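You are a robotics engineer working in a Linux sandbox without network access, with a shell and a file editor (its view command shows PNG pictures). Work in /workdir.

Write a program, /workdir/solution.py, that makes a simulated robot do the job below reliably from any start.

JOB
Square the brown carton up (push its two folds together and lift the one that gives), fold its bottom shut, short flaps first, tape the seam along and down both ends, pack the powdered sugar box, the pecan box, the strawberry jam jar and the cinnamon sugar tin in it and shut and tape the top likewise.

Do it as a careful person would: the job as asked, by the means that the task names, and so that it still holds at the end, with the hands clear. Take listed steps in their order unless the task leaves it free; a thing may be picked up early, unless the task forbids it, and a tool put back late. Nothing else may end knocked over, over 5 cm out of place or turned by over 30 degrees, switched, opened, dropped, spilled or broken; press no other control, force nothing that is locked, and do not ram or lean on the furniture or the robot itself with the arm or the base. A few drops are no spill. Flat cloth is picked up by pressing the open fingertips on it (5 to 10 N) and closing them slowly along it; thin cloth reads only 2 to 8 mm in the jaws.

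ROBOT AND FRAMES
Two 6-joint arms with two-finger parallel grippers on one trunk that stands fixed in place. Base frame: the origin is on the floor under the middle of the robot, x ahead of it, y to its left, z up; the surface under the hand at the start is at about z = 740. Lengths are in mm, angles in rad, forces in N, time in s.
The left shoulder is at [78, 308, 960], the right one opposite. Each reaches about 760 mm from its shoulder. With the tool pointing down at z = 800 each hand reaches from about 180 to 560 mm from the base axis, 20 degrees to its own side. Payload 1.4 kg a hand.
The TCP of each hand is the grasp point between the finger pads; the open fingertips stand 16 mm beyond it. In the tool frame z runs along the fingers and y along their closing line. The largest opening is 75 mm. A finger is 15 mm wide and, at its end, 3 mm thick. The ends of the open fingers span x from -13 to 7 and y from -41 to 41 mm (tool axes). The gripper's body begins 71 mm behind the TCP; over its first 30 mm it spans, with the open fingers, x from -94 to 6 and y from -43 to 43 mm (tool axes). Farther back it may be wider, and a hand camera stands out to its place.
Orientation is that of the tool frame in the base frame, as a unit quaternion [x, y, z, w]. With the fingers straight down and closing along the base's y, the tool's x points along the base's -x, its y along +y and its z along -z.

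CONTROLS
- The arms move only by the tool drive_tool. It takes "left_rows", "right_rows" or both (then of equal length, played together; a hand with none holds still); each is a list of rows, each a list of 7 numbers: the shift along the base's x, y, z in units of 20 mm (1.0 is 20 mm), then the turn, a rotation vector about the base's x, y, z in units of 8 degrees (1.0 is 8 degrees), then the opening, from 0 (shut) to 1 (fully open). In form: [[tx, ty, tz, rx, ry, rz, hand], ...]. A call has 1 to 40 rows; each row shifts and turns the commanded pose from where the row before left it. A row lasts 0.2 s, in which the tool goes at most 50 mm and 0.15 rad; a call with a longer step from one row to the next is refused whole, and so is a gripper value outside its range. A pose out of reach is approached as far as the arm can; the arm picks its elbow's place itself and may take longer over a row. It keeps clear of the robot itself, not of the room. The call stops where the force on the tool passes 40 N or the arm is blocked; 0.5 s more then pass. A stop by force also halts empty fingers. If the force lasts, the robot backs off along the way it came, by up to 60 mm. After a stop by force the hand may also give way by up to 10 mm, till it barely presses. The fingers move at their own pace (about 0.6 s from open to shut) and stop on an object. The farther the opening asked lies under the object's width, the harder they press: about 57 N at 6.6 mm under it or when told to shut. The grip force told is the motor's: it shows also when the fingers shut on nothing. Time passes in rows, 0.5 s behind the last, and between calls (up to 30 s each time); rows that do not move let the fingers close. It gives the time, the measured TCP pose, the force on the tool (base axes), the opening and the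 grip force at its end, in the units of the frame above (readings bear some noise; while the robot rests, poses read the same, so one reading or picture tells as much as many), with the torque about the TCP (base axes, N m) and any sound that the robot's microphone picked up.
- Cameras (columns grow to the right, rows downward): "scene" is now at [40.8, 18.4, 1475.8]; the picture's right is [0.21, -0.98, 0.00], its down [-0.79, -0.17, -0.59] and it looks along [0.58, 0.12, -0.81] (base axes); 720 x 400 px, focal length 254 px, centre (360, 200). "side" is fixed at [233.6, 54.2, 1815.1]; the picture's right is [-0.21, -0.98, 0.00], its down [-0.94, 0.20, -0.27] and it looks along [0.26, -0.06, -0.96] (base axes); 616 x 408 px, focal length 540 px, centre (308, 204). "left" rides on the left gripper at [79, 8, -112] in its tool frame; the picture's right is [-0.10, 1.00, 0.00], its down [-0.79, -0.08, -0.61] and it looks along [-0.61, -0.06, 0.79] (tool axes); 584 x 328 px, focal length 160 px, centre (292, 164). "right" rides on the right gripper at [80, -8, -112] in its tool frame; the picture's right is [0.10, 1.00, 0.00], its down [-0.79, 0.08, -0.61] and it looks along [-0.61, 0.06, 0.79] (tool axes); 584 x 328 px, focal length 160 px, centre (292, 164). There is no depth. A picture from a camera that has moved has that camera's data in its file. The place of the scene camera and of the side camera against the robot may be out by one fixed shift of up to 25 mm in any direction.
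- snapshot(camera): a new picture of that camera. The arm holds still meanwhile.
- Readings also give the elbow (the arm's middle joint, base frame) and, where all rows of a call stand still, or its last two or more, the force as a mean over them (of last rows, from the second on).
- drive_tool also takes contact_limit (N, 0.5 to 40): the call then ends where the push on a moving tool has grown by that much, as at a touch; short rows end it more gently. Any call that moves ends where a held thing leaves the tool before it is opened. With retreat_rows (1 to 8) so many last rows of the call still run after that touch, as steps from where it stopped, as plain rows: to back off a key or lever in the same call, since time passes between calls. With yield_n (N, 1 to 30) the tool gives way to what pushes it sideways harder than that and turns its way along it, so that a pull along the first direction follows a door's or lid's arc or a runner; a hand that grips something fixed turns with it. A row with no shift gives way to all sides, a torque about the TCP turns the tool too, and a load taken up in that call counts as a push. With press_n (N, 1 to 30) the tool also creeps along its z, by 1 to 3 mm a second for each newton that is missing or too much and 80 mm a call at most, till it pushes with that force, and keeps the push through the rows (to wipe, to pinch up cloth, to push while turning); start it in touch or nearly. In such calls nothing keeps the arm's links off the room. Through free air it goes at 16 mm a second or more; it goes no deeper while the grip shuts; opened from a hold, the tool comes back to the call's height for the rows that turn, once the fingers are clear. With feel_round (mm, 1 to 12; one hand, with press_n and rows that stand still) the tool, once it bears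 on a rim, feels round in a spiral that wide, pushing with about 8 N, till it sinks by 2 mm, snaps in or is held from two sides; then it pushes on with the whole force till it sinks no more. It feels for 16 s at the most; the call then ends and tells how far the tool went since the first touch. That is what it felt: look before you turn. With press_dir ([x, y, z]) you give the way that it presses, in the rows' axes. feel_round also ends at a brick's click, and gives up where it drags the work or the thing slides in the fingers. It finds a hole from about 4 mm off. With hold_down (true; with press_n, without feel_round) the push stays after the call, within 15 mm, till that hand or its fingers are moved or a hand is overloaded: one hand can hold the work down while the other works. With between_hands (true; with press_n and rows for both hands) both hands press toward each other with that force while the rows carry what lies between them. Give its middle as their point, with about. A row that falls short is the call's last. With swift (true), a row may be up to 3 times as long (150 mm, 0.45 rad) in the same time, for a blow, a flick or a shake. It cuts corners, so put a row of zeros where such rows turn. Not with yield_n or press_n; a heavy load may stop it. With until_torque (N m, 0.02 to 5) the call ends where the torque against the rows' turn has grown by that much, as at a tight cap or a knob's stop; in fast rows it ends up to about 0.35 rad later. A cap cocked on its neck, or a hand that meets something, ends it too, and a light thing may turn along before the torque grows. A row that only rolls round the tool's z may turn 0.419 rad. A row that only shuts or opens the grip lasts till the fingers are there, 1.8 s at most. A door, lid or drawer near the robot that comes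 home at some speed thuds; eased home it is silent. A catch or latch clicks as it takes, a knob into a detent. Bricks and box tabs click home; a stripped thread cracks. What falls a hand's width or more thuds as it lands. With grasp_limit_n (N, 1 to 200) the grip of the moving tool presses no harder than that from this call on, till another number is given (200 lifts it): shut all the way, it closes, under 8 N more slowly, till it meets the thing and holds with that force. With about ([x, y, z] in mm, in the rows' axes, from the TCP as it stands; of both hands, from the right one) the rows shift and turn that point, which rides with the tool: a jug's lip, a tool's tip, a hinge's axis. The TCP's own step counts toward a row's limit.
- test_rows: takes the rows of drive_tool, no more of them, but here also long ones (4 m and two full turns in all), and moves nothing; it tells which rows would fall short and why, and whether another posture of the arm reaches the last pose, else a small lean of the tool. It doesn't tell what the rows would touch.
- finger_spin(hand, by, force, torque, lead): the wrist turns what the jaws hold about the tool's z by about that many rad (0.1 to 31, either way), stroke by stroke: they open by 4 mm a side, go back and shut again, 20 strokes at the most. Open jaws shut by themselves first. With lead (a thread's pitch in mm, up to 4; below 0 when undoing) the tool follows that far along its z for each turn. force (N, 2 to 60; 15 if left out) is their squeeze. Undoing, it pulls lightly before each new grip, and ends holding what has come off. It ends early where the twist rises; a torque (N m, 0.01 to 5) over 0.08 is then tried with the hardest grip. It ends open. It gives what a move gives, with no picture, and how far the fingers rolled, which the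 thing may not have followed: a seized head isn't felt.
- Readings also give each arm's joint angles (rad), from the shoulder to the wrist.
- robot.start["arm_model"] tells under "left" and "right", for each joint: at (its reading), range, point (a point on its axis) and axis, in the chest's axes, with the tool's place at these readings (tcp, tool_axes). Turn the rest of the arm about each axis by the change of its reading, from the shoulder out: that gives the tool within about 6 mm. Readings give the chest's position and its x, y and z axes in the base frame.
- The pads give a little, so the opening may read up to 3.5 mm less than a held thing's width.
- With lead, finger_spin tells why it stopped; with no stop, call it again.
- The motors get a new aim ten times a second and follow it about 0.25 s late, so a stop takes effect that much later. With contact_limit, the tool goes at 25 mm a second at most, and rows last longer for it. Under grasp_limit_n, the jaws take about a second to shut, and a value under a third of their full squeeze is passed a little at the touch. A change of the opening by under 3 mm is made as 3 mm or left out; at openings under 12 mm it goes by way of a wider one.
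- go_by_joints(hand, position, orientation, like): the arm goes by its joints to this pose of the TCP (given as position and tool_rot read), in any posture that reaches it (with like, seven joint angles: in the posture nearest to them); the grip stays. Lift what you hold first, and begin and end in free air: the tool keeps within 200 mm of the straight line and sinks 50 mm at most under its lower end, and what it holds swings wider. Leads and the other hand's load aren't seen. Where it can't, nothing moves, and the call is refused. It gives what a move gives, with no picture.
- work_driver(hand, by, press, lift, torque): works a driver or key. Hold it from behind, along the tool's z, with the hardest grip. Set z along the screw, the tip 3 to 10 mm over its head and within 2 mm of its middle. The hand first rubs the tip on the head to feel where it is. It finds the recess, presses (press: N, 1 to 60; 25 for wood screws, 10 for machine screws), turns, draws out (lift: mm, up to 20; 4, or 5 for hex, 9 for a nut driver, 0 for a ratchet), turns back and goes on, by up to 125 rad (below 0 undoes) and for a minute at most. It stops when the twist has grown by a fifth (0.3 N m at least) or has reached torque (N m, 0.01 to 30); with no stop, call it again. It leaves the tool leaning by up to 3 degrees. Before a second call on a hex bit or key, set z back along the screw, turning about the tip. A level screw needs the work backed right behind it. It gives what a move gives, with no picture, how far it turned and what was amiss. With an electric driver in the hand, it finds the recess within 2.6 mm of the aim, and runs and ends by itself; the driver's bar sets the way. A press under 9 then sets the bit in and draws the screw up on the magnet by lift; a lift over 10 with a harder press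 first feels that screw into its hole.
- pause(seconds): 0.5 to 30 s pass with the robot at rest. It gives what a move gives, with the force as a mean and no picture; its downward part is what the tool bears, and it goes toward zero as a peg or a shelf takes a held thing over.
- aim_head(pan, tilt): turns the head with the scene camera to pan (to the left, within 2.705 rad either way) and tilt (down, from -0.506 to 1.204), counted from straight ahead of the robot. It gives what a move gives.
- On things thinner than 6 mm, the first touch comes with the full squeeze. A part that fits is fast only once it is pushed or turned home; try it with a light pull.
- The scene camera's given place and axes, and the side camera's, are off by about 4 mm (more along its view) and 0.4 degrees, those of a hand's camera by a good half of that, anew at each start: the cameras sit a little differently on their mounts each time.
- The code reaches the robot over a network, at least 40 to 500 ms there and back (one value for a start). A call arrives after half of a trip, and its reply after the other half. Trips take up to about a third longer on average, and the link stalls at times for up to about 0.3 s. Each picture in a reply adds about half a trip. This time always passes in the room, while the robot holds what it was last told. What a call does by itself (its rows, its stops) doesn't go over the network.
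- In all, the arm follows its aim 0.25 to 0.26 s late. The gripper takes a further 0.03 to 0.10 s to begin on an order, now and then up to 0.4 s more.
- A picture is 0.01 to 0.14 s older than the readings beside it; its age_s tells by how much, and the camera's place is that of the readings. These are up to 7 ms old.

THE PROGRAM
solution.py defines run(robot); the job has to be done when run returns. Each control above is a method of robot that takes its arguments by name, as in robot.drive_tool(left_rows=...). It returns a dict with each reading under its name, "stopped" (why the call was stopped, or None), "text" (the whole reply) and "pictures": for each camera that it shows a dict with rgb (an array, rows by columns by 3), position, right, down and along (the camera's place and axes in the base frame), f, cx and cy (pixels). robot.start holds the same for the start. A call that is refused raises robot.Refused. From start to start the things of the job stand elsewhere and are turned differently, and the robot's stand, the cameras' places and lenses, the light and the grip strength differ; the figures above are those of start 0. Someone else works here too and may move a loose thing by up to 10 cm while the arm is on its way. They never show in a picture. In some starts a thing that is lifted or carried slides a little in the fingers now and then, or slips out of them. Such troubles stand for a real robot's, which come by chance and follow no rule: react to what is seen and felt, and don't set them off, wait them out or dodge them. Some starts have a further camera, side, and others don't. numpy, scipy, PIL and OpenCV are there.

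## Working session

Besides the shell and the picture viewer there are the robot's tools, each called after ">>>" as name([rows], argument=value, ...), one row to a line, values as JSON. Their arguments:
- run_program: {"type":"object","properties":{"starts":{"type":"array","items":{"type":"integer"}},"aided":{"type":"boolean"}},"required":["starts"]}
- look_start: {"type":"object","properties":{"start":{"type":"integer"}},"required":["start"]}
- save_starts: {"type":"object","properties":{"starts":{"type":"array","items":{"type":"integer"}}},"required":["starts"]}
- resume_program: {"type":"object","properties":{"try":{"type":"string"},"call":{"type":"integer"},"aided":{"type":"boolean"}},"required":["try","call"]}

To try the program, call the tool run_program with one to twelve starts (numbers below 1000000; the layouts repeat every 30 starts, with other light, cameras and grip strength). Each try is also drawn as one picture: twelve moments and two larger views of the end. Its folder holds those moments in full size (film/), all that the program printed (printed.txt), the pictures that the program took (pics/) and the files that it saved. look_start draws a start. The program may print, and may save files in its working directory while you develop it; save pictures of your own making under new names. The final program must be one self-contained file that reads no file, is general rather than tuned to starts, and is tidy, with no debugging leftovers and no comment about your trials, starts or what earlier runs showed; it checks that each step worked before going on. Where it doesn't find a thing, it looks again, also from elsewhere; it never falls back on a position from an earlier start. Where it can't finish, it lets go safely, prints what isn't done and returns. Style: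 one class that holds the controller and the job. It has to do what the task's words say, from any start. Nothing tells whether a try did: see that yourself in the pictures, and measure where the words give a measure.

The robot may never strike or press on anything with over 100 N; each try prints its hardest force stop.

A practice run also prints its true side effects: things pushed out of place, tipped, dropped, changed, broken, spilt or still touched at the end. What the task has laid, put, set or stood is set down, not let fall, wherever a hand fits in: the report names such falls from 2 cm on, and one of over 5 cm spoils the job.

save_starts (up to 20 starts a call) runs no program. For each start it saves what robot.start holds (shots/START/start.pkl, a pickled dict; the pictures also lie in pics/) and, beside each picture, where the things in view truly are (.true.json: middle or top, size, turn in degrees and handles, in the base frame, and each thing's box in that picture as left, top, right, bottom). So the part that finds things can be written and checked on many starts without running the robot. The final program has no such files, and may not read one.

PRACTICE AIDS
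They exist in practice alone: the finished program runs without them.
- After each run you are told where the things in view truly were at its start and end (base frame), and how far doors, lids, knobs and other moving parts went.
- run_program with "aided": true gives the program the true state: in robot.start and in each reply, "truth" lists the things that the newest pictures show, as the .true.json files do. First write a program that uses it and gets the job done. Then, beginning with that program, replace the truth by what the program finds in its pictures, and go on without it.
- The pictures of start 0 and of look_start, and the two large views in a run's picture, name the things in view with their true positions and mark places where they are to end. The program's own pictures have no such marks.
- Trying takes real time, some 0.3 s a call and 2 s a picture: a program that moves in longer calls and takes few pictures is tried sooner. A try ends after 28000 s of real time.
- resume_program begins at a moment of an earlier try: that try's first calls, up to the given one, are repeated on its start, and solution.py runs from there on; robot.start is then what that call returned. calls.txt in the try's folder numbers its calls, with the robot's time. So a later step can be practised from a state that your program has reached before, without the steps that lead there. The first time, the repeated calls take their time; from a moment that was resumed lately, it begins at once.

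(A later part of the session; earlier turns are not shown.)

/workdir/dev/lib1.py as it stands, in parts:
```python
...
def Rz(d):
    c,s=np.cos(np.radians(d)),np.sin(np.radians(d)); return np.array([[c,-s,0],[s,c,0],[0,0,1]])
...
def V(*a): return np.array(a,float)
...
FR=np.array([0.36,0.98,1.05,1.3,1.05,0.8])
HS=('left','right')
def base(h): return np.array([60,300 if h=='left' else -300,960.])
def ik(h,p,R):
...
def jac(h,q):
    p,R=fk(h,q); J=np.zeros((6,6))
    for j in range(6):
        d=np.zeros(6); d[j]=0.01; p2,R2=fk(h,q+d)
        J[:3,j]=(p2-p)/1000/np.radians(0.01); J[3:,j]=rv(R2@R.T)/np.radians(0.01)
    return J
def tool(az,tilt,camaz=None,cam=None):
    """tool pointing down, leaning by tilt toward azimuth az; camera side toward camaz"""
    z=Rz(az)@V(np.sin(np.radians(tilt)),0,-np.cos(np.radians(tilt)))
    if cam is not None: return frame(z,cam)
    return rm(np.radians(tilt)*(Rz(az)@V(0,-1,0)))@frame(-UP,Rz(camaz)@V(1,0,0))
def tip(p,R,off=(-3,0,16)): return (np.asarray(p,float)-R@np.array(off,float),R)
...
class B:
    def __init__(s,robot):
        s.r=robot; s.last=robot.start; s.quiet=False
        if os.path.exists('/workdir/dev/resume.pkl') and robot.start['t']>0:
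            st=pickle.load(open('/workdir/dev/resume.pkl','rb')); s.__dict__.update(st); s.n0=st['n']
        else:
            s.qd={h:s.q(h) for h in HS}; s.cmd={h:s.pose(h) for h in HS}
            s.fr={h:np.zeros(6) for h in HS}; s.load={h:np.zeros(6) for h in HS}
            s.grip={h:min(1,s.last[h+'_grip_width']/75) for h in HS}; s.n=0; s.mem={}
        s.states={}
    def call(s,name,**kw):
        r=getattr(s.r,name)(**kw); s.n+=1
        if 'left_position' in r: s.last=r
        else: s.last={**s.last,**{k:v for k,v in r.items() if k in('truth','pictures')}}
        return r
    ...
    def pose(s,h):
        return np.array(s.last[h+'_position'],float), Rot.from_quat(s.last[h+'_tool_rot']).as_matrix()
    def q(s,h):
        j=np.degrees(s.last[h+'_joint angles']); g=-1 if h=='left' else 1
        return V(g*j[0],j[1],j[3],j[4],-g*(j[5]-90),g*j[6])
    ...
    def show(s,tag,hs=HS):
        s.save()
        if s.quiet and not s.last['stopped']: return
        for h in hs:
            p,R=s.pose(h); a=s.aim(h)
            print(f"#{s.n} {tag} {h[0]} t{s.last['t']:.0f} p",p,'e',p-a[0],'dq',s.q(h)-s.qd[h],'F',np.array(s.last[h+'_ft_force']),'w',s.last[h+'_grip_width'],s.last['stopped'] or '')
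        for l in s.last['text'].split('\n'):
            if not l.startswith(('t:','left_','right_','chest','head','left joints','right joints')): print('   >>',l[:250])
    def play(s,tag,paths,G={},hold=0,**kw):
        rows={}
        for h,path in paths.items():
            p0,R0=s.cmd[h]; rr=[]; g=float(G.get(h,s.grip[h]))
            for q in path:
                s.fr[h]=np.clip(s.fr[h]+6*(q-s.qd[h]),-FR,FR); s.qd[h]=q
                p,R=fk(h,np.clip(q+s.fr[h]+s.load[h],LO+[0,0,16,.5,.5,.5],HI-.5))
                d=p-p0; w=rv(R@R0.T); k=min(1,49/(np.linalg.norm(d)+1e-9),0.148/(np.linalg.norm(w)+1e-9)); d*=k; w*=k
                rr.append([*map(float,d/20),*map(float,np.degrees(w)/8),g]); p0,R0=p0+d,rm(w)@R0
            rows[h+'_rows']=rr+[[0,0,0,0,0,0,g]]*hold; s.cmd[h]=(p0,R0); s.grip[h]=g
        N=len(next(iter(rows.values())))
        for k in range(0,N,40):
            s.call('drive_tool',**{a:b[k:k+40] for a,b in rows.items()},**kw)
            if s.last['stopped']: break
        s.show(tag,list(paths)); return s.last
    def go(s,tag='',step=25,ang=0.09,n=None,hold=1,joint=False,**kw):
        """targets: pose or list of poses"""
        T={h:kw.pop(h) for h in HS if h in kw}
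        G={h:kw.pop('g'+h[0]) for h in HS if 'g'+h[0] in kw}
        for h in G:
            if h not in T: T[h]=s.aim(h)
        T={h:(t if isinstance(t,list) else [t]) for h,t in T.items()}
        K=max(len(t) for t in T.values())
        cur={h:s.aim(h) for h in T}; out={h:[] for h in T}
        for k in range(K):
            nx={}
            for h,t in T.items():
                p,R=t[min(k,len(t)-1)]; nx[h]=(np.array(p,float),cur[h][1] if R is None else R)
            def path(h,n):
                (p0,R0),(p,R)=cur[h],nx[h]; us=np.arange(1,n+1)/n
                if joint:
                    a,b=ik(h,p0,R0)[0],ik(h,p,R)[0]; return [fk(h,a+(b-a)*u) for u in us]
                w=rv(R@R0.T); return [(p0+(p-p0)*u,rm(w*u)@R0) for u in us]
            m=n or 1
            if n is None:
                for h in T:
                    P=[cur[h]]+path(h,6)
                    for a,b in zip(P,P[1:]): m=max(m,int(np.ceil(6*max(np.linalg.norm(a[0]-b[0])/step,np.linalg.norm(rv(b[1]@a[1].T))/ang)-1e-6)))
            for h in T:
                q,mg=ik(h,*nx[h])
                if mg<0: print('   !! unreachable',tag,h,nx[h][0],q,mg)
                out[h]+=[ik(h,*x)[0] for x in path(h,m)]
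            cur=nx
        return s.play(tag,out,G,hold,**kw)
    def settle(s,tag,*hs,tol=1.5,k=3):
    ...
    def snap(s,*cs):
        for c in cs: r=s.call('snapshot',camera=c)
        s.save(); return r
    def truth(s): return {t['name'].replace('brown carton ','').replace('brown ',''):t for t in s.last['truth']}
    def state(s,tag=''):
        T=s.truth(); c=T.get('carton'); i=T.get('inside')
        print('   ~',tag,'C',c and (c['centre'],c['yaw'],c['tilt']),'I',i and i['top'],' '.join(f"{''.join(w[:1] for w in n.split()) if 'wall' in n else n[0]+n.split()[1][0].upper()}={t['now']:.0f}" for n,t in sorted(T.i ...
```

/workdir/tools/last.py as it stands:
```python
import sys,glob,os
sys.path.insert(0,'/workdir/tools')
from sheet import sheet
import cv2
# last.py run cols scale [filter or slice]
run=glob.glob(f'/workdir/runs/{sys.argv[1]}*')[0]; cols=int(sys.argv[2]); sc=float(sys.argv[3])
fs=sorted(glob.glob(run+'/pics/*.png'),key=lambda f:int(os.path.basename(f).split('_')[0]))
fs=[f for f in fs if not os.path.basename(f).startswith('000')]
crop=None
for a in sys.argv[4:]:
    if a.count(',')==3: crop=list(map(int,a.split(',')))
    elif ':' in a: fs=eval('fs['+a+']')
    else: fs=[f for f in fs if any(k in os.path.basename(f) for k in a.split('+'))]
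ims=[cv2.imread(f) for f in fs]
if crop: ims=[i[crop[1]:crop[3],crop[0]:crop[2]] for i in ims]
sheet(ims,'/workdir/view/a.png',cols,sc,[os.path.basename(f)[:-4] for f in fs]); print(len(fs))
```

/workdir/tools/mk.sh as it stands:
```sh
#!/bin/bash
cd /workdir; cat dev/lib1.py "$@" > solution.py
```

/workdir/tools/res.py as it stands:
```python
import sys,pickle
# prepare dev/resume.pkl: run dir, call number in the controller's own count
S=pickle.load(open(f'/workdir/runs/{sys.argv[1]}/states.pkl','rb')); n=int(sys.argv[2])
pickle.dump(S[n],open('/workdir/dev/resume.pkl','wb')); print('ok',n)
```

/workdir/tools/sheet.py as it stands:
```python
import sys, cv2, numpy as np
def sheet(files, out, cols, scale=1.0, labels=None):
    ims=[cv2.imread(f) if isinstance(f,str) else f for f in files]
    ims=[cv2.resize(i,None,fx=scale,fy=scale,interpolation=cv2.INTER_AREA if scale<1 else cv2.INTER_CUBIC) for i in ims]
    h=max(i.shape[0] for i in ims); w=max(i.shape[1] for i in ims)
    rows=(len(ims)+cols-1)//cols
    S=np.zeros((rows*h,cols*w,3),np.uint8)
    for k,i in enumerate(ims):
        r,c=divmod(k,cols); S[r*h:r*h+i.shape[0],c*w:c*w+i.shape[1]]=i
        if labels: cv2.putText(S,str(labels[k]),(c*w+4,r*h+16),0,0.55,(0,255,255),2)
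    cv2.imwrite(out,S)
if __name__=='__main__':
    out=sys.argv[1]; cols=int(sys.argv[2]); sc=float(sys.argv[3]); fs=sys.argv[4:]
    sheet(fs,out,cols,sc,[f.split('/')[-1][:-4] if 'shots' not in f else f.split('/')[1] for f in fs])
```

View /workdir/view/a.png

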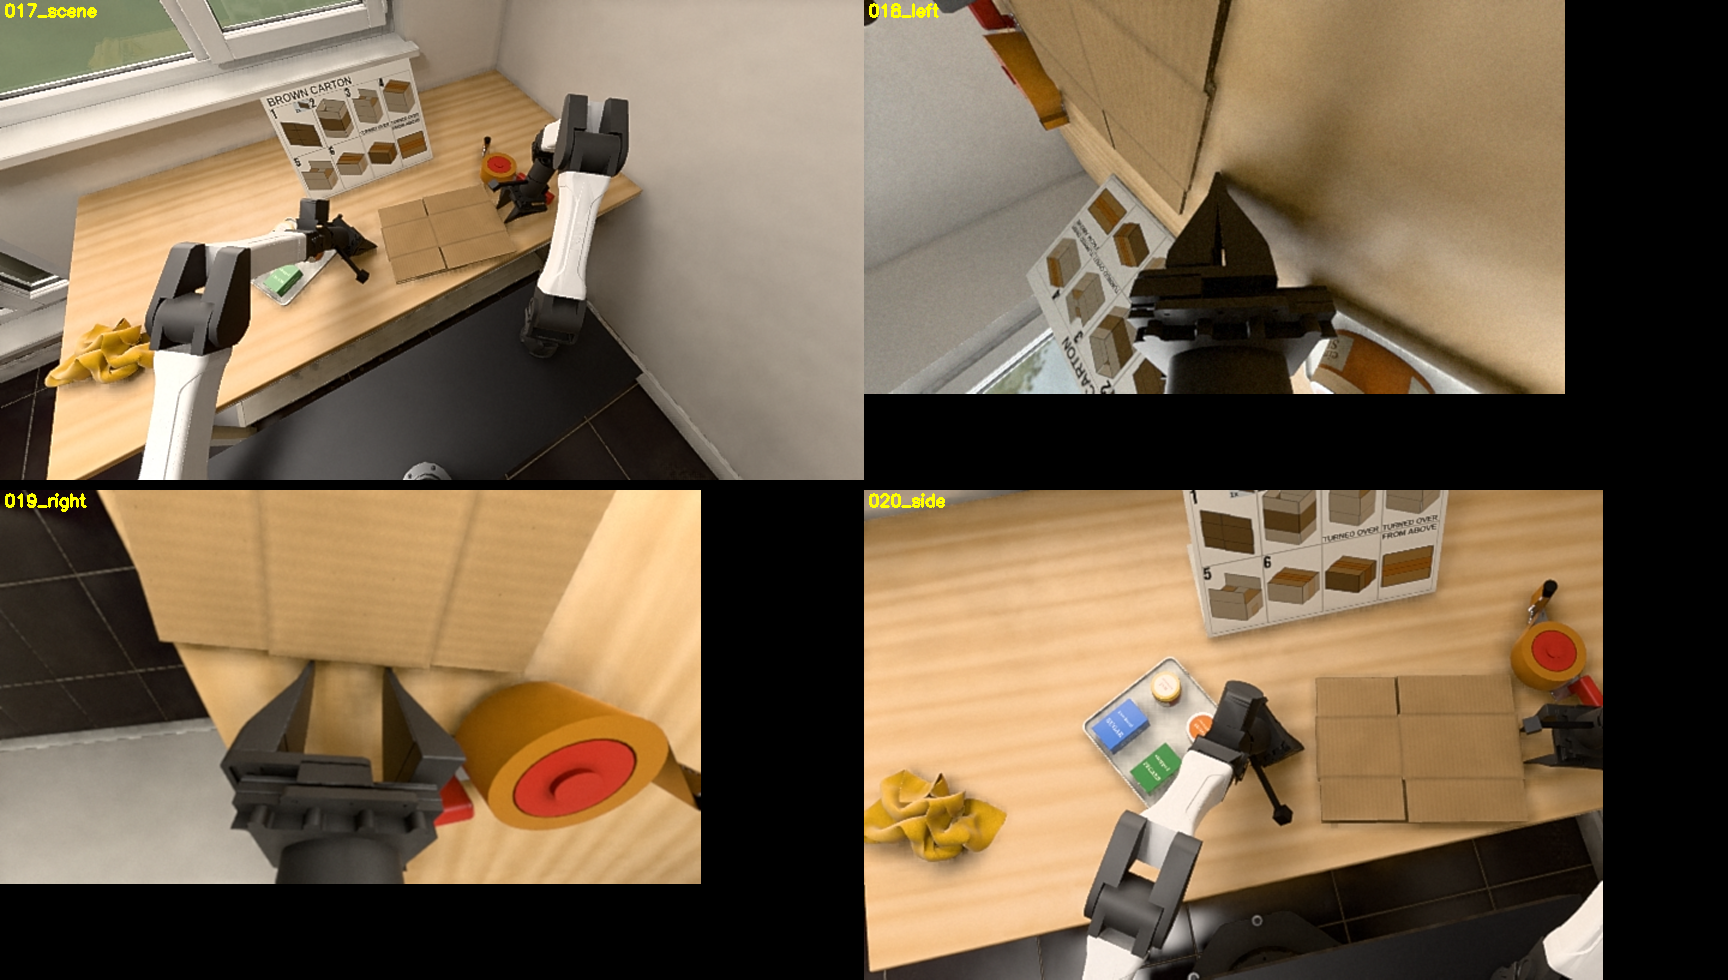

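```bash
cd /workdir; python3 tools/res.py 006_start0 17; cat > dev/e3.py <<'E'
def run(robot):
    b=B(robot); T=b.truth(); c=T['carton']
    O=V(*c['centre'][:2],740); Y=c['yaw']; C=Rz(Y)
    P=lambda x,y,z: O+C@V(x,y,z)
    RL=tool(-65,42,camaz=200); RR=tool(Y+180,10,camaz=Y+180)
    b.go('dn',left=tip(P(-120,0,-2),RL),right=tip(P(258,0,2),RR),step=10,hold=2)
    b.go('in',left=tip(P(-100,0,-2),RL),right=tip(P(240,0,2),RR),step=5,hold=2);b.state()
    b.go('in',right=tip(P(220,0,2),RR),step=5,hold=2);b.state()
    for a in (10,20,35,50,70,90):
        r=130 if a>30 else 125
        b.go(f'a{a}',right=tip(P(100+r*np.cos(np.radians(a)),0,r*np.sin(np.radians(a))),tool(Y+180,10+a/3,camaz=Y+180)),step=8,hold=1);b.state()
        if a in (20,50,90): b.snap('scene'); b.state()
    b.snap('side','right')
    b.go('off',right=tip(P(200,0,130),tool(Y+180,40,camaz=Y+180)),step=10); b.state()
    b.call('pause',seconds=5); b.snap('scene'); b.state()
E
tools/mk.sh dev/e3.py
```

```text
ok 17
```

>>> resume_program(try="runs/006_start0", call=17, aided=true)

```text
start 0: the program ran to its end; ended at 47 s after 17 calls; force stops 1, the hardest at 40 N; side effects: none; picture: runs/007_start0/film.png
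truly, at the start (base frame, mm): brown carton middle [454.0, -240.0, 742.0], turned -102.0 degrees; powdered sugar box middle [575.0, 171.0, 762.0], turned -152.0 degrees; brown carton inside top [405.0, -230.0, 813.0], turned -102.0 degrees; pecan box middle [491.0, 125.0, 760.0], turned -152.0 degrees; strawberry jam jar middle [622.0, 85.0, 766.0], turned -152.0 degrees; cinnamon sugar tin middle [538.0, 39.0, 764.0], turned -152.0 degrees; brown carton front bottom flap middle [364.0, -221.0, 742.0], turned to 0.0 degrees (shut 90.0, open 0.0); brown carton left bottom flap middle [374.0, -193.0, 748.0], turned to 0.0 degrees (shut 90.0, open 0.0); brown carton back bottom flap middle [335.0, -358.0, 751.0], turned to 0.0 degrees (shut 90.0, open 0.0); brown carton left wall middle [460.0, -211.0, 748.0], turned to 2.0 degrees (shut 90.0, open 0.0); brown carton back wall middle [424.0, -377.0, 751.0], turned to 178.0 degrees (shut 90.0, open 0.0); brown carton left top flap middle [545.0, -229.0, 748.0], turned to 0.0 degrees (shut 90.0, open 0.0); brown carton front top flap middle [543.0, -260.0, 742.0], turned to 0.0 degrees (shut 90.0, open 0.0); yellow napkin middle [486.0, 499.0, 764.0], its own corners [[453.0, 529.0, 741.0], [474.0, 381.0, 745.0], [515.0, 525.0, 799.0], [494.0, 623.0, 729.0]], 22% lying open; brown carton back top flap middle [514.0, -396.0, 751.0], turned to 0.0 degrees (shut 90.0, open 0.0); red tape gun middle [509.0, -581.0, 769.0], turned 13.0 degrees
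truly, at the end (base frame, mm): brown carton middle [488.0, -208.0, 742.0], turned -100.0 degrees; powdered sugar box middle [575.0, 171.0, 762.0], turned -152.0 degrees; brown carton inside top [439.0, -199.0, 813.0], turned -100.0 degrees; pecan box middle [491.0, 125.0, 760.0], turned -152.0 degrees; strawberry jam jar middle [622.0, 85.0, 766.0], turned -152.0 degrees; cinnamon sugar tin middle [538.0, 39.0, 764.0], turned -152.0 degrees; brown carton left wall middle [493.0, -178.0, 748.0], turned to 2.0 degrees (shut 90.0, open 0.0); brown carton left bottom flap middle [407.0, -163.0, 748.0], turned to 0.0 degrees (shut 90.0, open 0.0); brown carton left top flap middle [579.0, -194.0, 748.0], turned to 0.1 degrees (shut 90.0, open 0.0); brown carton front bottom flap middle [398.0, -192.0, 742.0], turned to 0.3 degrees (shut 90.0, open 0.0); brown carton front top flap middle [578.0, -224.0, 742.0], turned to -0.0 degrees (shut 90.0, open 0.0); red tape gun middle [509.0, -581.0, 769.0], turned 13.0 degrees; brown carton right wall middle [458.0, -376.0, 744.0], turned to 2.0 degrees (shut 90.0, open 0.0); brown carton back wall middle [463.0, -346.0, 751.0], turned to 178.0 degrees (shut 90.0, open 0.0); toppings tray middle [556.0, 106.0, 746.0], turned -152.0 degrees; brown carton back bottom flap middle [373.0, -329.0, 750.0], turned to 0.3 degrees (shut 90.0, open 0.0)
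truly, parts that move: brown carton front bottom flap turns from 90 (shut) to 0 (open) degrees: 0 at the start, 0 to 0.5 on the way, 0.3 at the end; brown carton left bottom flap turns from 90 (shut) to 0 (open) degrees: 0 at the start, -0.1 to 0 on the way, 0 at the end; brown carton back bottom flap turns from 90 (shut) to 0 (open) degrees: 0 at the start, 0 to 0.3 on the way, 0.3 at the end; brown carton left wall turns from 90 (shut) to 0 (open) degrees: 2 at the start, 2 to 2 on the way, 2 at the end; brown carton back wall turns from 90 (shut) to 0 (open) degrees: 178 at the start, 178 to 178 on the way, 178 at the end; brown carton left top flap turns from 90 (shut) to 0 (open) degrees: 0 at the start, 0 to 0.1 on the way, 0.1 at the end; brown carton front top flap turns from 90 (shut) to 0 (open) degrees: 0 at the start, 0 to 0 on the way, -0 at the end; brown carton back top flap turns from 90 (shut) to 0 (open) degrees: 0 at the start, 0 to 0 on the way, 0 at the end
 t28 p [ 409.1 -476.3  771.2] e [  1.7 -17.3  -6.8] dq [-0.5  0.7 -1.  -1.8 -3.4  0.2] F [-1.4 -1.7 -4. ] w 52.8 
   ~  C ([457.0, -229.0, 746.0], -102.0, 2) I [410.0, -217.0, 818.0] bB=0 fB=0 lB=0 bT=0 fT=0 lT=0 bw=178 lw=2
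#22 a20 r t30 p [ 407.8 -474.9  786.1] e [ -0.6 -20.5 -12.9] dq [-0.9  1.1 -0.7 -2.6 -4.2  0.3] F [-0.7 -3.5 -4.2] w 52.8 
   ~  C ([457.0, -228.0, 751.0], -102.0, 5) I [410.0, -213.0, 823.0] bB=0 fB=0 lB=0 bT=0 fT=0 lT=0 bw=178 lw=2
   ~  C ([457.0, -228.0, 751.0], -102.0, 5) I [410.0, -213.0, 823.0] bB=0 fB=0 lB=0 bT=0 fT=0 lT=0 bw=178 lw=2
#24 a35 r t32 p [ 410.2 -470.9  817.7] e [ -0.2 -25.9 -12.9] dq [-1.1  1.1 -1.2 -2.8 -5.1  0. ] F [-2.2 -4.8 -3.5] w 52.8 
   ~  C ([458.0, -227.0, 760.0], -102.0, 10) I [412.0, -205.0, 831.0] bB=0 fB=0 lB=0 bT=0 fT=0 lT=0 bw=178 lw=2
#25 a50 r t34 p [ 412.2 -461.4  841.1] e [ -2.7 -37.5 -14.2] dq [-2.2  0.5 -1.3 -3.5 -7.1 -0.3] F [-2.3 -9.7 -1.7] w 53.1 
   ~  C ([460.0, -224.0, 767.0], -102.0, 14) I [414.0, -196.0, 836.0] bB=0 fB=0 lB=0 bT=0 fT=0 lT=0 bw=178 lw=2
   ~  C ([460.0, -223.0, 767.0], -102.0, 14) I [415.0, -196.0, 836.0] bB=0 fB=0 lB=0 bT=0 fT=0 lT=0 bw=178 lw=2
#27 a70 r t36 p [ 421.6 -442.   861.9] e [ -1.  -54.6 -15.3] dq [-3.9 -0.3 -1.7 -4.8 -9.3 -0.3] F [  0.5 -19.3   2.8] w 53.1 
   ~  C ([472.0, -211.0, 774.0], -103.0, 18) I [427.0, -178.0, 841.0] bB=0 fB=0 lB=-0 bT=0 fT=0 lT=0 bw=178 lw=2
#28 a90 r t38 p [ 435.4 -397.2  876.5] e [  3.9 -51.6  -7.7] dq [-4.7 -1.3 -1.1 -4.6 -6.5  0.1] F [-3.  -0.4 -0.7] w 53.1 stopped in row 7 (right hand): the force on the tool passed its limit at 40 N (the readings are from after the stop); the commanded pose is now the measured one
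   >> stops so far: 1, the hardest at 40 N
   >> stopped in row 7 (right hand): the force on the tool passed its limit at 40 N (the readings are from after the stop); the commanded pose is now the measured one
   ~  C ([488.0, -196.0, 788.0], -101.0, 28) I [446.0, -154.0, 851.0] bB=0 fB=0 lB=-0 bT=0 fT=0 lT=0 bw=178 lw=2
   ~  C ([488.0, -197.0, 786.0], -101.0, 26) I [445.0, -156.0, 850.0] bB=0 fB=0 lB=-0 bT=0 fT=0 lT=0 bw=178 lw=2
#32 off r t42 p [ 418.  -509.6  874.2] e [  7.3 -66.2 -10. ] dq [-4.1  0.3 -5.6 -6.6 -7.6  1.2] F [-6.2  9.3 -1. ] w 53.1 
   >> stops so far: 1, the hardest at 40 N
   ~  C ([488.0, -208.0, 742.0], -100.0, 0) I [439.0, -199.0, 813.0] fB=0 lB=0 rB=0 fT=-0 lT=0 bw=178 lw=2 rw=2
   ~  C ([488.0, -208.0, 742.0], -100.0, 0) I [439.0, -199.0, 813.0] fB=0 lB=0 rB=0 fT=-0 lT=0 bw=178 lw=2 rw=2
```

```bash
cd /workdir; head -8 runs/007_start0/printed.txt | cut -c1-200; ls runs/007_start0/pics/*.png | xargs -n1 basename | tr '\n' ' '; python3 tools/last.py 007 2 1.3 -6:
```

```text
#18 dn l t23 p [ 477.1 -119.8  758.3] e [ 5.5 -5.8  8.5] dq [ 0.3  0.1 -0.8 -1.4 -1.3 -0.8] F [ 9.3 -4.6 -0.1] w 0.0 
#18 dn r t23 p [ 400.1 -490.9  758.3] e [-0.3  1.3 -0. ] dq [-0.5  0.5 -0.2  0.4  1.6  0.3] F [-2.9  1.8 -2.3] w 53.1 
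#19 in l t25 p [ 477.1 -128.7  758. ] e [9.7 4.8 8.2] dq [ 0.8 -0.9  0.1  0.1  0.6  0.1] F [-8.4  9.3  5.8] w 0.0 
#19 in r t25 p [ 406.7 -479.7  757.6] e [ 2.6 -5.1 -0.7] dq [-0.6  0.6 -0.7 -0.4  0.7  0.1] F [ 3.6 -7.9  0. ] w 52.8 
   ~  C ([456.0, -231.0, 742.0], -102.0, 0) I [407.0, -221.0, 813.0] bB=0 fB=0 lB=0 bT=0 fT=0 lT=0 bw=178 lw=2
#20 in r t27 p [ 407.9 -475.1  757.4] e [ -0.4 -20.1  -0.9] dq [-1.5  0.1 -1.  -0.9 -2.3 -0.5] F [  2.6 -10.9   0.9] w 52.8 
   ~  C ([457.0, -229.0, 742.0], -102.0, 0) I [408.0, -219.0, 814.0] bB=0 fB=0 lB=0 bT=0 fT=0 lT=0 bw=178 lw=2
#21 a10 r t28 p [ 409.1 -476.3  771.2] e [  1.7 -17.3  -6.8] dq [-0.5  0.7 -1.  -1.8 -3.4  0.2] F [-1.4 -1.7 -4. ] w 52.8 
021_side.png 029_scene.png 032_scene.png 035_scene.png 036_side.png 037_right.png 041_scene.png 6
```

View /workdir/view/a.png

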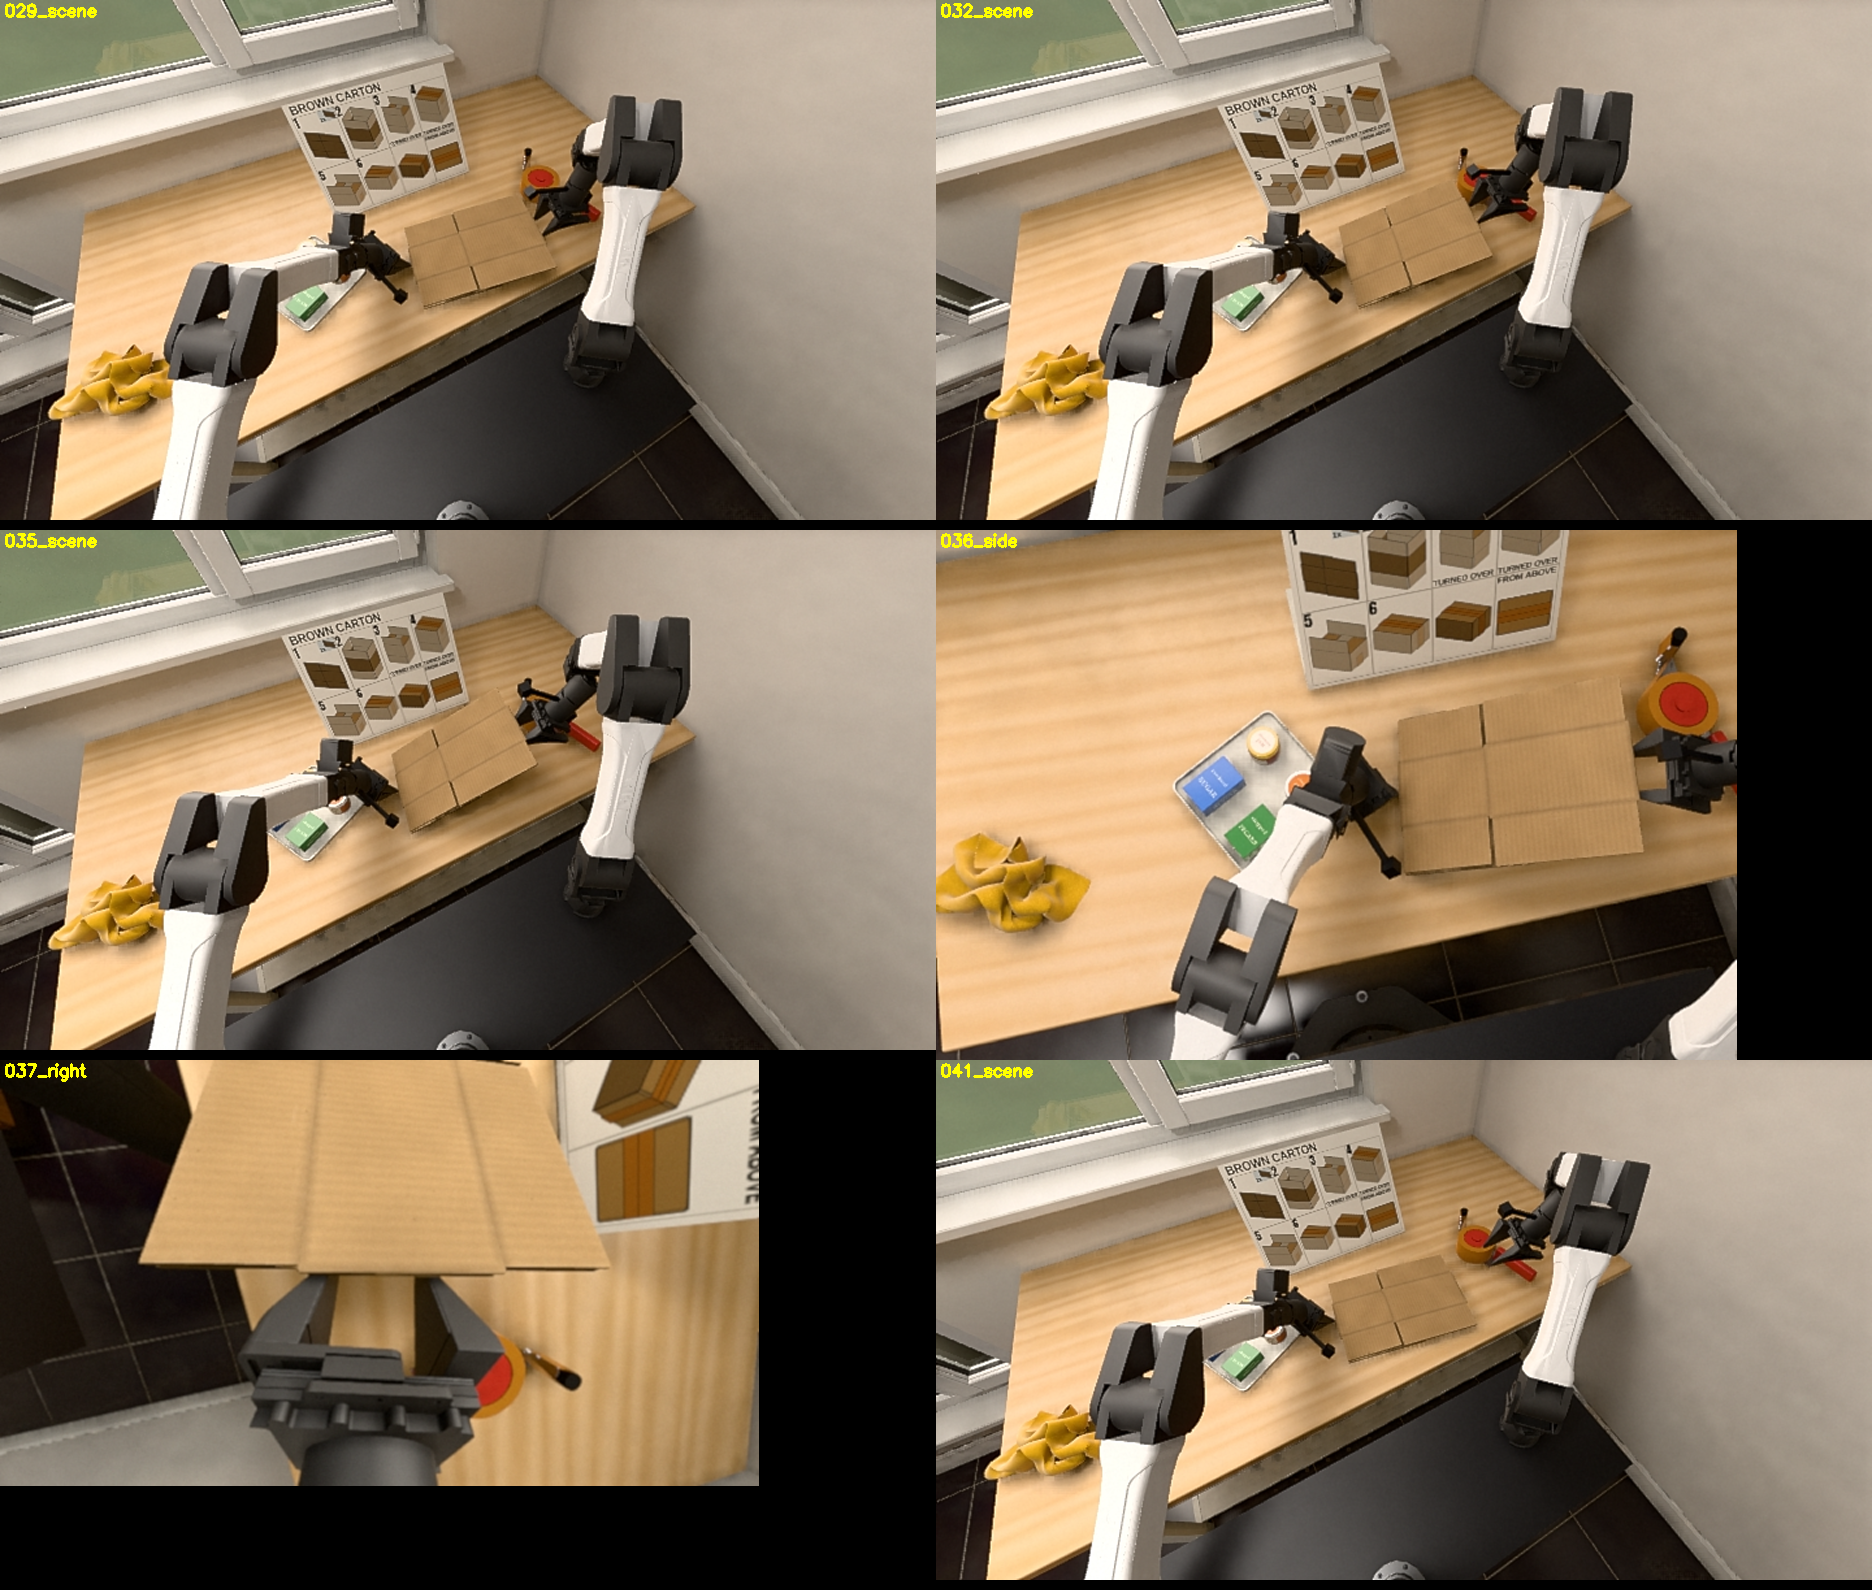

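```bash
cd /workdir; python3 - <<'E'
s=open('dev/lib1.py').read()
s=s.replace("HS=('left','right')","HS=('left','right')\nKP=np.array([80,80,80,10,10,10.])")
s=s.replace("s.n=0; s.mem={}\n","s.n=0; s.mem={}\n        s.F=s.mem.setdefault('F',{h:np.zeros(3) for h in HS})\n")
s=s.replace("def play(s,tag,paths,G={},hold=0,**kw):","def play(s,tag,paths,G={},hold=0,F={},**kw):")
s=s.replace("            for q in path:\n","            F0=s.F[h]; F1=np.array(F.get(h,F0),float); s.F[h]=F1\n            for i,q in enumerate(path):\n                Fi=F0+(F1-F0)*(i+1)/len(path); ff=np.degrees(jac(h,q)[:3].T@Fi/KP) if Fi.any() else 0\n")
s=s.replace("q+s.fr[h]+s.load[h],","q+s.fr[h]+s.load[h]+ff,")
s=s.replace("            if s.last['stopped']: break\n        s.show(tag,list(paths))","            if s.last['stopped']:\n                for h in paths: s.cmd[h]=s.pose(h); s.qd[h]=s.q(h); s.fr[h]=np.zeros(6); s.F[h]=np.zeros(3)\n                break\n        s.show(tag,list(paths))")
s=s.replace("        for h in G:\n            if h not in T","        F={h:kw.pop('f'+h[0]) for h in HS if 'f'+h[0] in kw}\n        for h in [*G,*F]:\n            if h not in T")
s=s.replace("return s.play(tag,out,G,hold,**kw)","return s.play(tag,out,G,hold,F,**kw)")
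s=s.replace("'right joints')): print","'right joints','stop')): print")
open('dev/lib1.py','w').write(s)
E
cat > dev/e3.py <<'E'
def run(robot):
    b=B(robot); T=b.truth(); c=T['carton']
    O=V(*c['centre'][:2],740); Y=c['yaw']; C=Rz(Y)
    P=lambda x,y,z: O+C@V(x,y,z)
    RL=tool(-65,42,camaz=200); RR=tool(Y+180,10,camaz=Y+180)
    b.go('up',left=tip(P(-120,0,20),RL),right=tip(P(258,0,20),RR),step=10)
    RR=tool(Y+180,0,camaz=Y+180)
    b.go('in',left=tip(P(-112,0,6),RL),right=tip(P(255,0,3),RR),step=5,hold=2);b.settle('s','left','right')
    b.go('in',left=tip(P(-108,0,6),RL),right=tip(P(246,0,3),RR),step=5,hold=2);b.state()
    for f in (5,10,15,20,25,30):
        b.go(f'f{f}',fl=C@V(f,0,0),fr=C@V(-f,0,0),n=4,hold=3);b.state()
        if b.last['stopped']: break
    b.snap('right','left')
E
tools/mk.sh dev/e3.py
```

```text
(no output)
```

>>> resume_program(try="runs/006_start0", call=17, aided=true)

```text
start 0: the program ran to its end; ended at 43 s after 14 calls; force stops 0; side effects: brunch carton back is still touched; brunch carton is still touched; picture: runs/008_start0/film.png
truly, at the start (base frame, mm): brown carton middle [454.0, -240.0, 742.0], turned -102.0 degrees; powdered sugar box middle [575.0, 171.0, 762.0], turned -152.0 degrees; brown carton inside top [405.0, -230.0, 813.0], turned -102.0 degrees; pecan box middle [491.0, 125.0, 760.0], turned -152.0 degrees; strawberry jam jar middle [622.0, 85.0, 766.0], turned -152.0 degrees; cinnamon sugar tin middle [538.0, 39.0, 764.0], turned -152.0 degrees; brown carton front bottom flap middle [364.0, -221.0, 742.0], turned to 0.0 degrees (shut 90.0, open 0.0); brown carton left bottom flap middle [374.0, -193.0, 748.0], turned to 0.0 degrees (shut 90.0, open 0.0); brown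 carton back bottom flap middle [335.0, -358.0, 751.0], turned to 0.0 degrees (shut 90.0, open 0.0); brown carton left wall middle [460.0, -211.0, 748.0], turned to 2.0 degrees (shut 90.0, open 0.0); brown carton back wall middle [424.0, -377.0, 751.0], turned to 178.0 degrees (shut 90.0, open 0.0); brown carton left top flap middle [545.0, -229.0, 748.0], turned to 0.0 degrees (shut 90.0, open 0.0); brown carton front top flap middle [543.0, -260.0, 742.0], turned to 0.0 degrees (shut 90.0, open 0.0); yellow napkin middle [486.0, 499.0, 764.0], its own corners [[453.0, 529.0, 741.0], [474.0, 381.0, 745.0], [515.0, 525.0, 799.0], [494.0, 623.0, 729.0]], 22% lying open; brown carton back top flap middle [514.0, -396.0, 751.0], turned to 0.0 degrees (shut 90.0, open 0.0); red tape gun middle [509.0, -581.0, 769.0], turned 13.0 degrees
truly, at the end (base frame, mm): brown carton middle [396.0, -300.0, 765.0], turned -85.0 degrees; powdered sugar box middle [575.0, 171.0, 762.0], turned -152.0 degrees; brown carton inside top [348.0, -312.0, 837.0], turned -85.0 degrees; pecan box middle [491.0, 125.0, 760.0], turned -152.0 degrees; strawberry jam jar middle [622.0, 85.0, 766.0], turned -152.0 degrees; cinnamon sugar tin middle [538.0, 39.0, 764.0], turned -152.0 degrees; brown carton back wall middle [408.0, -439.0, 757.0], turned to 178.0 degrees (shut 90.0, open 0.0); brown carton left wall middle [394.0, -271.0, 775.0], turned to 2.0 degrees (shut 90.0, open 0.0); brown carton back top flap middle [499.0, -432.0, 757.0], turned to 0.2 degrees (shut 90.0, open 0.0); brown carton front top flap middle [488.0, -292.0, 765.0], turned to 0.0 degrees (shut 90.0, open 0.0); brown carton left bottom flap middle [307.0, -278.0, 775.0], turned to 0.0 degrees (shut 90.0, open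 0.0); brown carton left top flap middle [481.0, -263.0, 775.0], turned to -0.0 degrees (shut 90.0, open 0.0); brown carton back bottom flap middle [317.0, -446.0, 758.0], turned to 0.0 degrees (shut 90.0, open 0.0); brown carton front bottom flap middle [305.0, -307.0, 765.0], turned to -0.0 degrees (shut 90.0, open 0.0); red tape gun middle [510.0, -593.0, 769.0], turned 9.0 degrees; toppings tray middle [556.0, 106.0, 746.0], turned -152.0 degrees
truly, parts that move: brown carton front bottom flap turns from 90 (shut) to 0 (open) degrees: 0 at the start, 0 to 0 on the way, -0 at the end; brown carton left bottom flap turns from 90 (shut) to 0 (open) degrees: 0 at the start, 0 to 0 on the way, 0 at the end; brown carton back bottom flap turns from 90 (shut) to 0 (open) degrees: 0 at the start, 0 to 0 on the way, 0 at the end; brown carton left wall turns from 90 (shut) to 0 (open) degrees: 2 at the start, 2 to 2 on the way, 2 at the end; brown carton back wall turns from 90 (shut) to 0 (open) degrees: 178 at the start, 178 to 178 on the way, 178 at the end; brown carton left top flap turns from 90 (shut) to 0 (open) degrees: 0 at the start, 0 to 0 on the way, -0 at the end; brown carton front top flap turns from 90 (shut) to 0 (open) degrees: 0 at the start, 0 to 0 on the way, 0 at the end; brown carton back top flap turns from 90 (shut) to 0 (open) degrees: 0 at the start, -0.2 to 0.4 on the way, 0.2 at the end
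5.2] w 52.5 
#23 in l t30 p [ 469.4 -123.3  757.6] e [ 0.3  2.4 -0.2] dq [ 0.3 -0.2  0.2  0.4 -0.2  0. ] F [-7.9  6.5  4. ] w 0.0 
#23 in r t30 p [ 399.3 -480.8  763.1] e [-4.1 -3.1  4.1] dq [-0.3 -0.9  0.4  0.5 -1.  -0.4] F [-0.9 -3.7 10.9] w 52.5 
   ~  C ([454.0, -238.0, 745.0], -103.0, 2) I [405.0, -230.0, 817.0] bB=0 fB=-0 lB=0 bT=0 fT=-0 lT=0 bw=178 lw=2
#24 f5 l t32 p [ 460.1 -136.5  760.8] e [ -9.  -10.8   3. ] dq [-1.2 -0.  -0.4  0.3 -0.4 -0.5] F [-6.3  7.9  3.5] w 0.0 
#24 f5 r t32 p [ 400.5 -477.7  763.5] e [-2.9 -0.1  4.4] dq [ 0.  -0.9  0.3  0.7 -0.7  0. ] F [-2.1 -7.6 10.3] w 52.5 
   ~  C ([455.0, -238.0, 745.0], -102.0, 2) I [406.0, -230.0, 817.0] bB=0 fB=-0 lB=0 bT=0 fT=-0 lT=0 bw=178 lw=2
#25 f10 l t34 p [ 459.1 -138.2  761.6] e [ -9.9 -12.5   3.8] dq [-1.4 -0.  -0.5  0.2 -0.5 -0.6] F [-4.9 11.1  2.5] w 0.0 
#25 f10 r t34 p [ 401.8 -475.5  763.1] e [-1.6  2.1  4. ] dq [ 0.3 -0.8  0.4  0.8 -0.5  1.1] F [ -3.2 -10.3  10.2] w 52.5 
   ~  C ([455.0, -238.0, 745.0], -102.0, 2) I [406.0, -230.0, 817.0] bB=0 fB=-0 lB=0 bT=0 fT=-0 lT=0 bw=178 lw=2
#26 f15 l t36 p [ 438.1 -156.3  766.5] e [-30.9 -30.7   8.6] dq [-3.3  0.1 -0.5 -0.4 -3.8 -1.1] F [-2.9 10.3  1.6] w 0.0 
#26 f15 r t36 p [ 414.6 -443.8  765.4] e [11.3 33.8  6.2] dq [ 3.  -1.1  1.4  0.3  5.   1.6] F [-2.3 -6.1  8. ] w 53.1 
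   ~  C ([440.0, -256.0, 749.0], -98.0, 3) I [391.0, -252.0, 821.0] bB=0 fB=-0 lB=0 bT=-0 fT=0 lT=-0 bw=178 lw=2
#27 f20 l t39 p [ 423.8 -169.8  773. ] e [-45.2 -44.2  15.1] dq [-4.5  0.  -0.6 -1.3 -6.4 -1.9] F [-2.  11.2  1.3] w 0.0 
#27 f20 r t39 p [ 418.2 -414.7  770. ] e [14.9 62.9 10.8] dq [ 4.6 -0.6  1.6  1.9 11.   1.5] F [-1.7 -4.7  7. ] w 53.1 
   ~  C ([430.0, -268.0, 754.0], -96.0, 4) I [380.0, -268.0, 825.0] bB=0 fB=-0 lB=0 bT=0 fT=0 lT=-0 bw=178 lw=2
#28 f25 l t41 p [ 405.2 -184.6  780.2] e [-63.7 -59.   22.3] dq [-6.1  0.  -0.7 -2.2 -9.5 -2.6] F [-3.8 12.1  1. ] w 0.0 
#28 f25 r t41 p [ 415.4 -393.   774.8] e [12.2 84.5 15.6] dq [ 5.5 -0.5  2.1  4.  15.3  1.5] F [-1.  -6.3  8.6] w 53.1 
   ~  C ([417.0, -282.0, 759.0], -92.0, 5) I [367.0, -286.0, 830.0] bB=0 fB=-0 lB=0 bT=0 fT=0 lT=-0 bw=178 lw=2
#29 f30 l t43 p [ 375.9 -203.3  787.9] e [-93.  -77.8  29.9] dq [ -8.7   0.2  -0.7  -3.2 -13.4  -3.2] F [-3.4 12.2 -0.1] w 0.0 
#29 f30 r t43 p [ 413.3 -372.9  782.2] e [ 10.1 104.6  22.9] dq [ 6.3 -0.4  2.4  6.2 20.1  1.8] F [-0.3 -8.5  7.7] w 53.1 
   ~  C ([398.0, -298.0, 765.0], -86.0, 7) I [349.0, -310.0, 836.0] bB=0 fB=-0 lB=0 bT=0 fT=0 lT=-0 bw=178 lw=2
```

```bash
cd /workdir; cat > dev/e3.py <<'E'
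def run(robot):
    b=B(robot); T=b.truth(); c=T['carton']
    O=V(*c['centre'][:2],740); Y=c['yaw']; C=Rz(Y)
    P=lambda x,y,z: O+C@V(x,y,z)
    RL=tool(-65,42,camaz=200); RR=tool(Y+90,35,camaz=Y+180)
    b.quiet=True
    b.go('up',left=tip(P(-70,0,120),RL),right=tip(P(170,-145,120),RR),gl=0,gr=0,joint=True)
    b.call('aim_head',pan=-0.5,tilt=1.0)
    b.go('dn',left=tip(P(-70,0,30),RL),right=tip(P(170,-145,30),RR))
    b.settle('s','left','right'); b.quiet=False
    b.go('dn',left=tip(P(-70,0,-5),RL),right=tip(P(170,-145,3),RR),step=8)
    b.snap('right')
    b.go('in',right=tip(P(170,-115,3),RR),step=5);b.state()
    for a in (15,30,50,70,90):
        r=60
        b.go(f'a{a}',right=tip(P(170,-56-r*np.cos(np.radians(a)),5+r*np.sin(np.radians(a))),RR),step=8,hold=1);b.state()
        if a in (30,90): b.snap('scene')
    b.go('off',right=tip(P(170,-150,100),RR),step=10); b.state()
    b.call('pause',seconds=5); b.snap('scene','right'); b.state()
E
tools/mk.sh dev/e3.py
```

```text
(no output)
```

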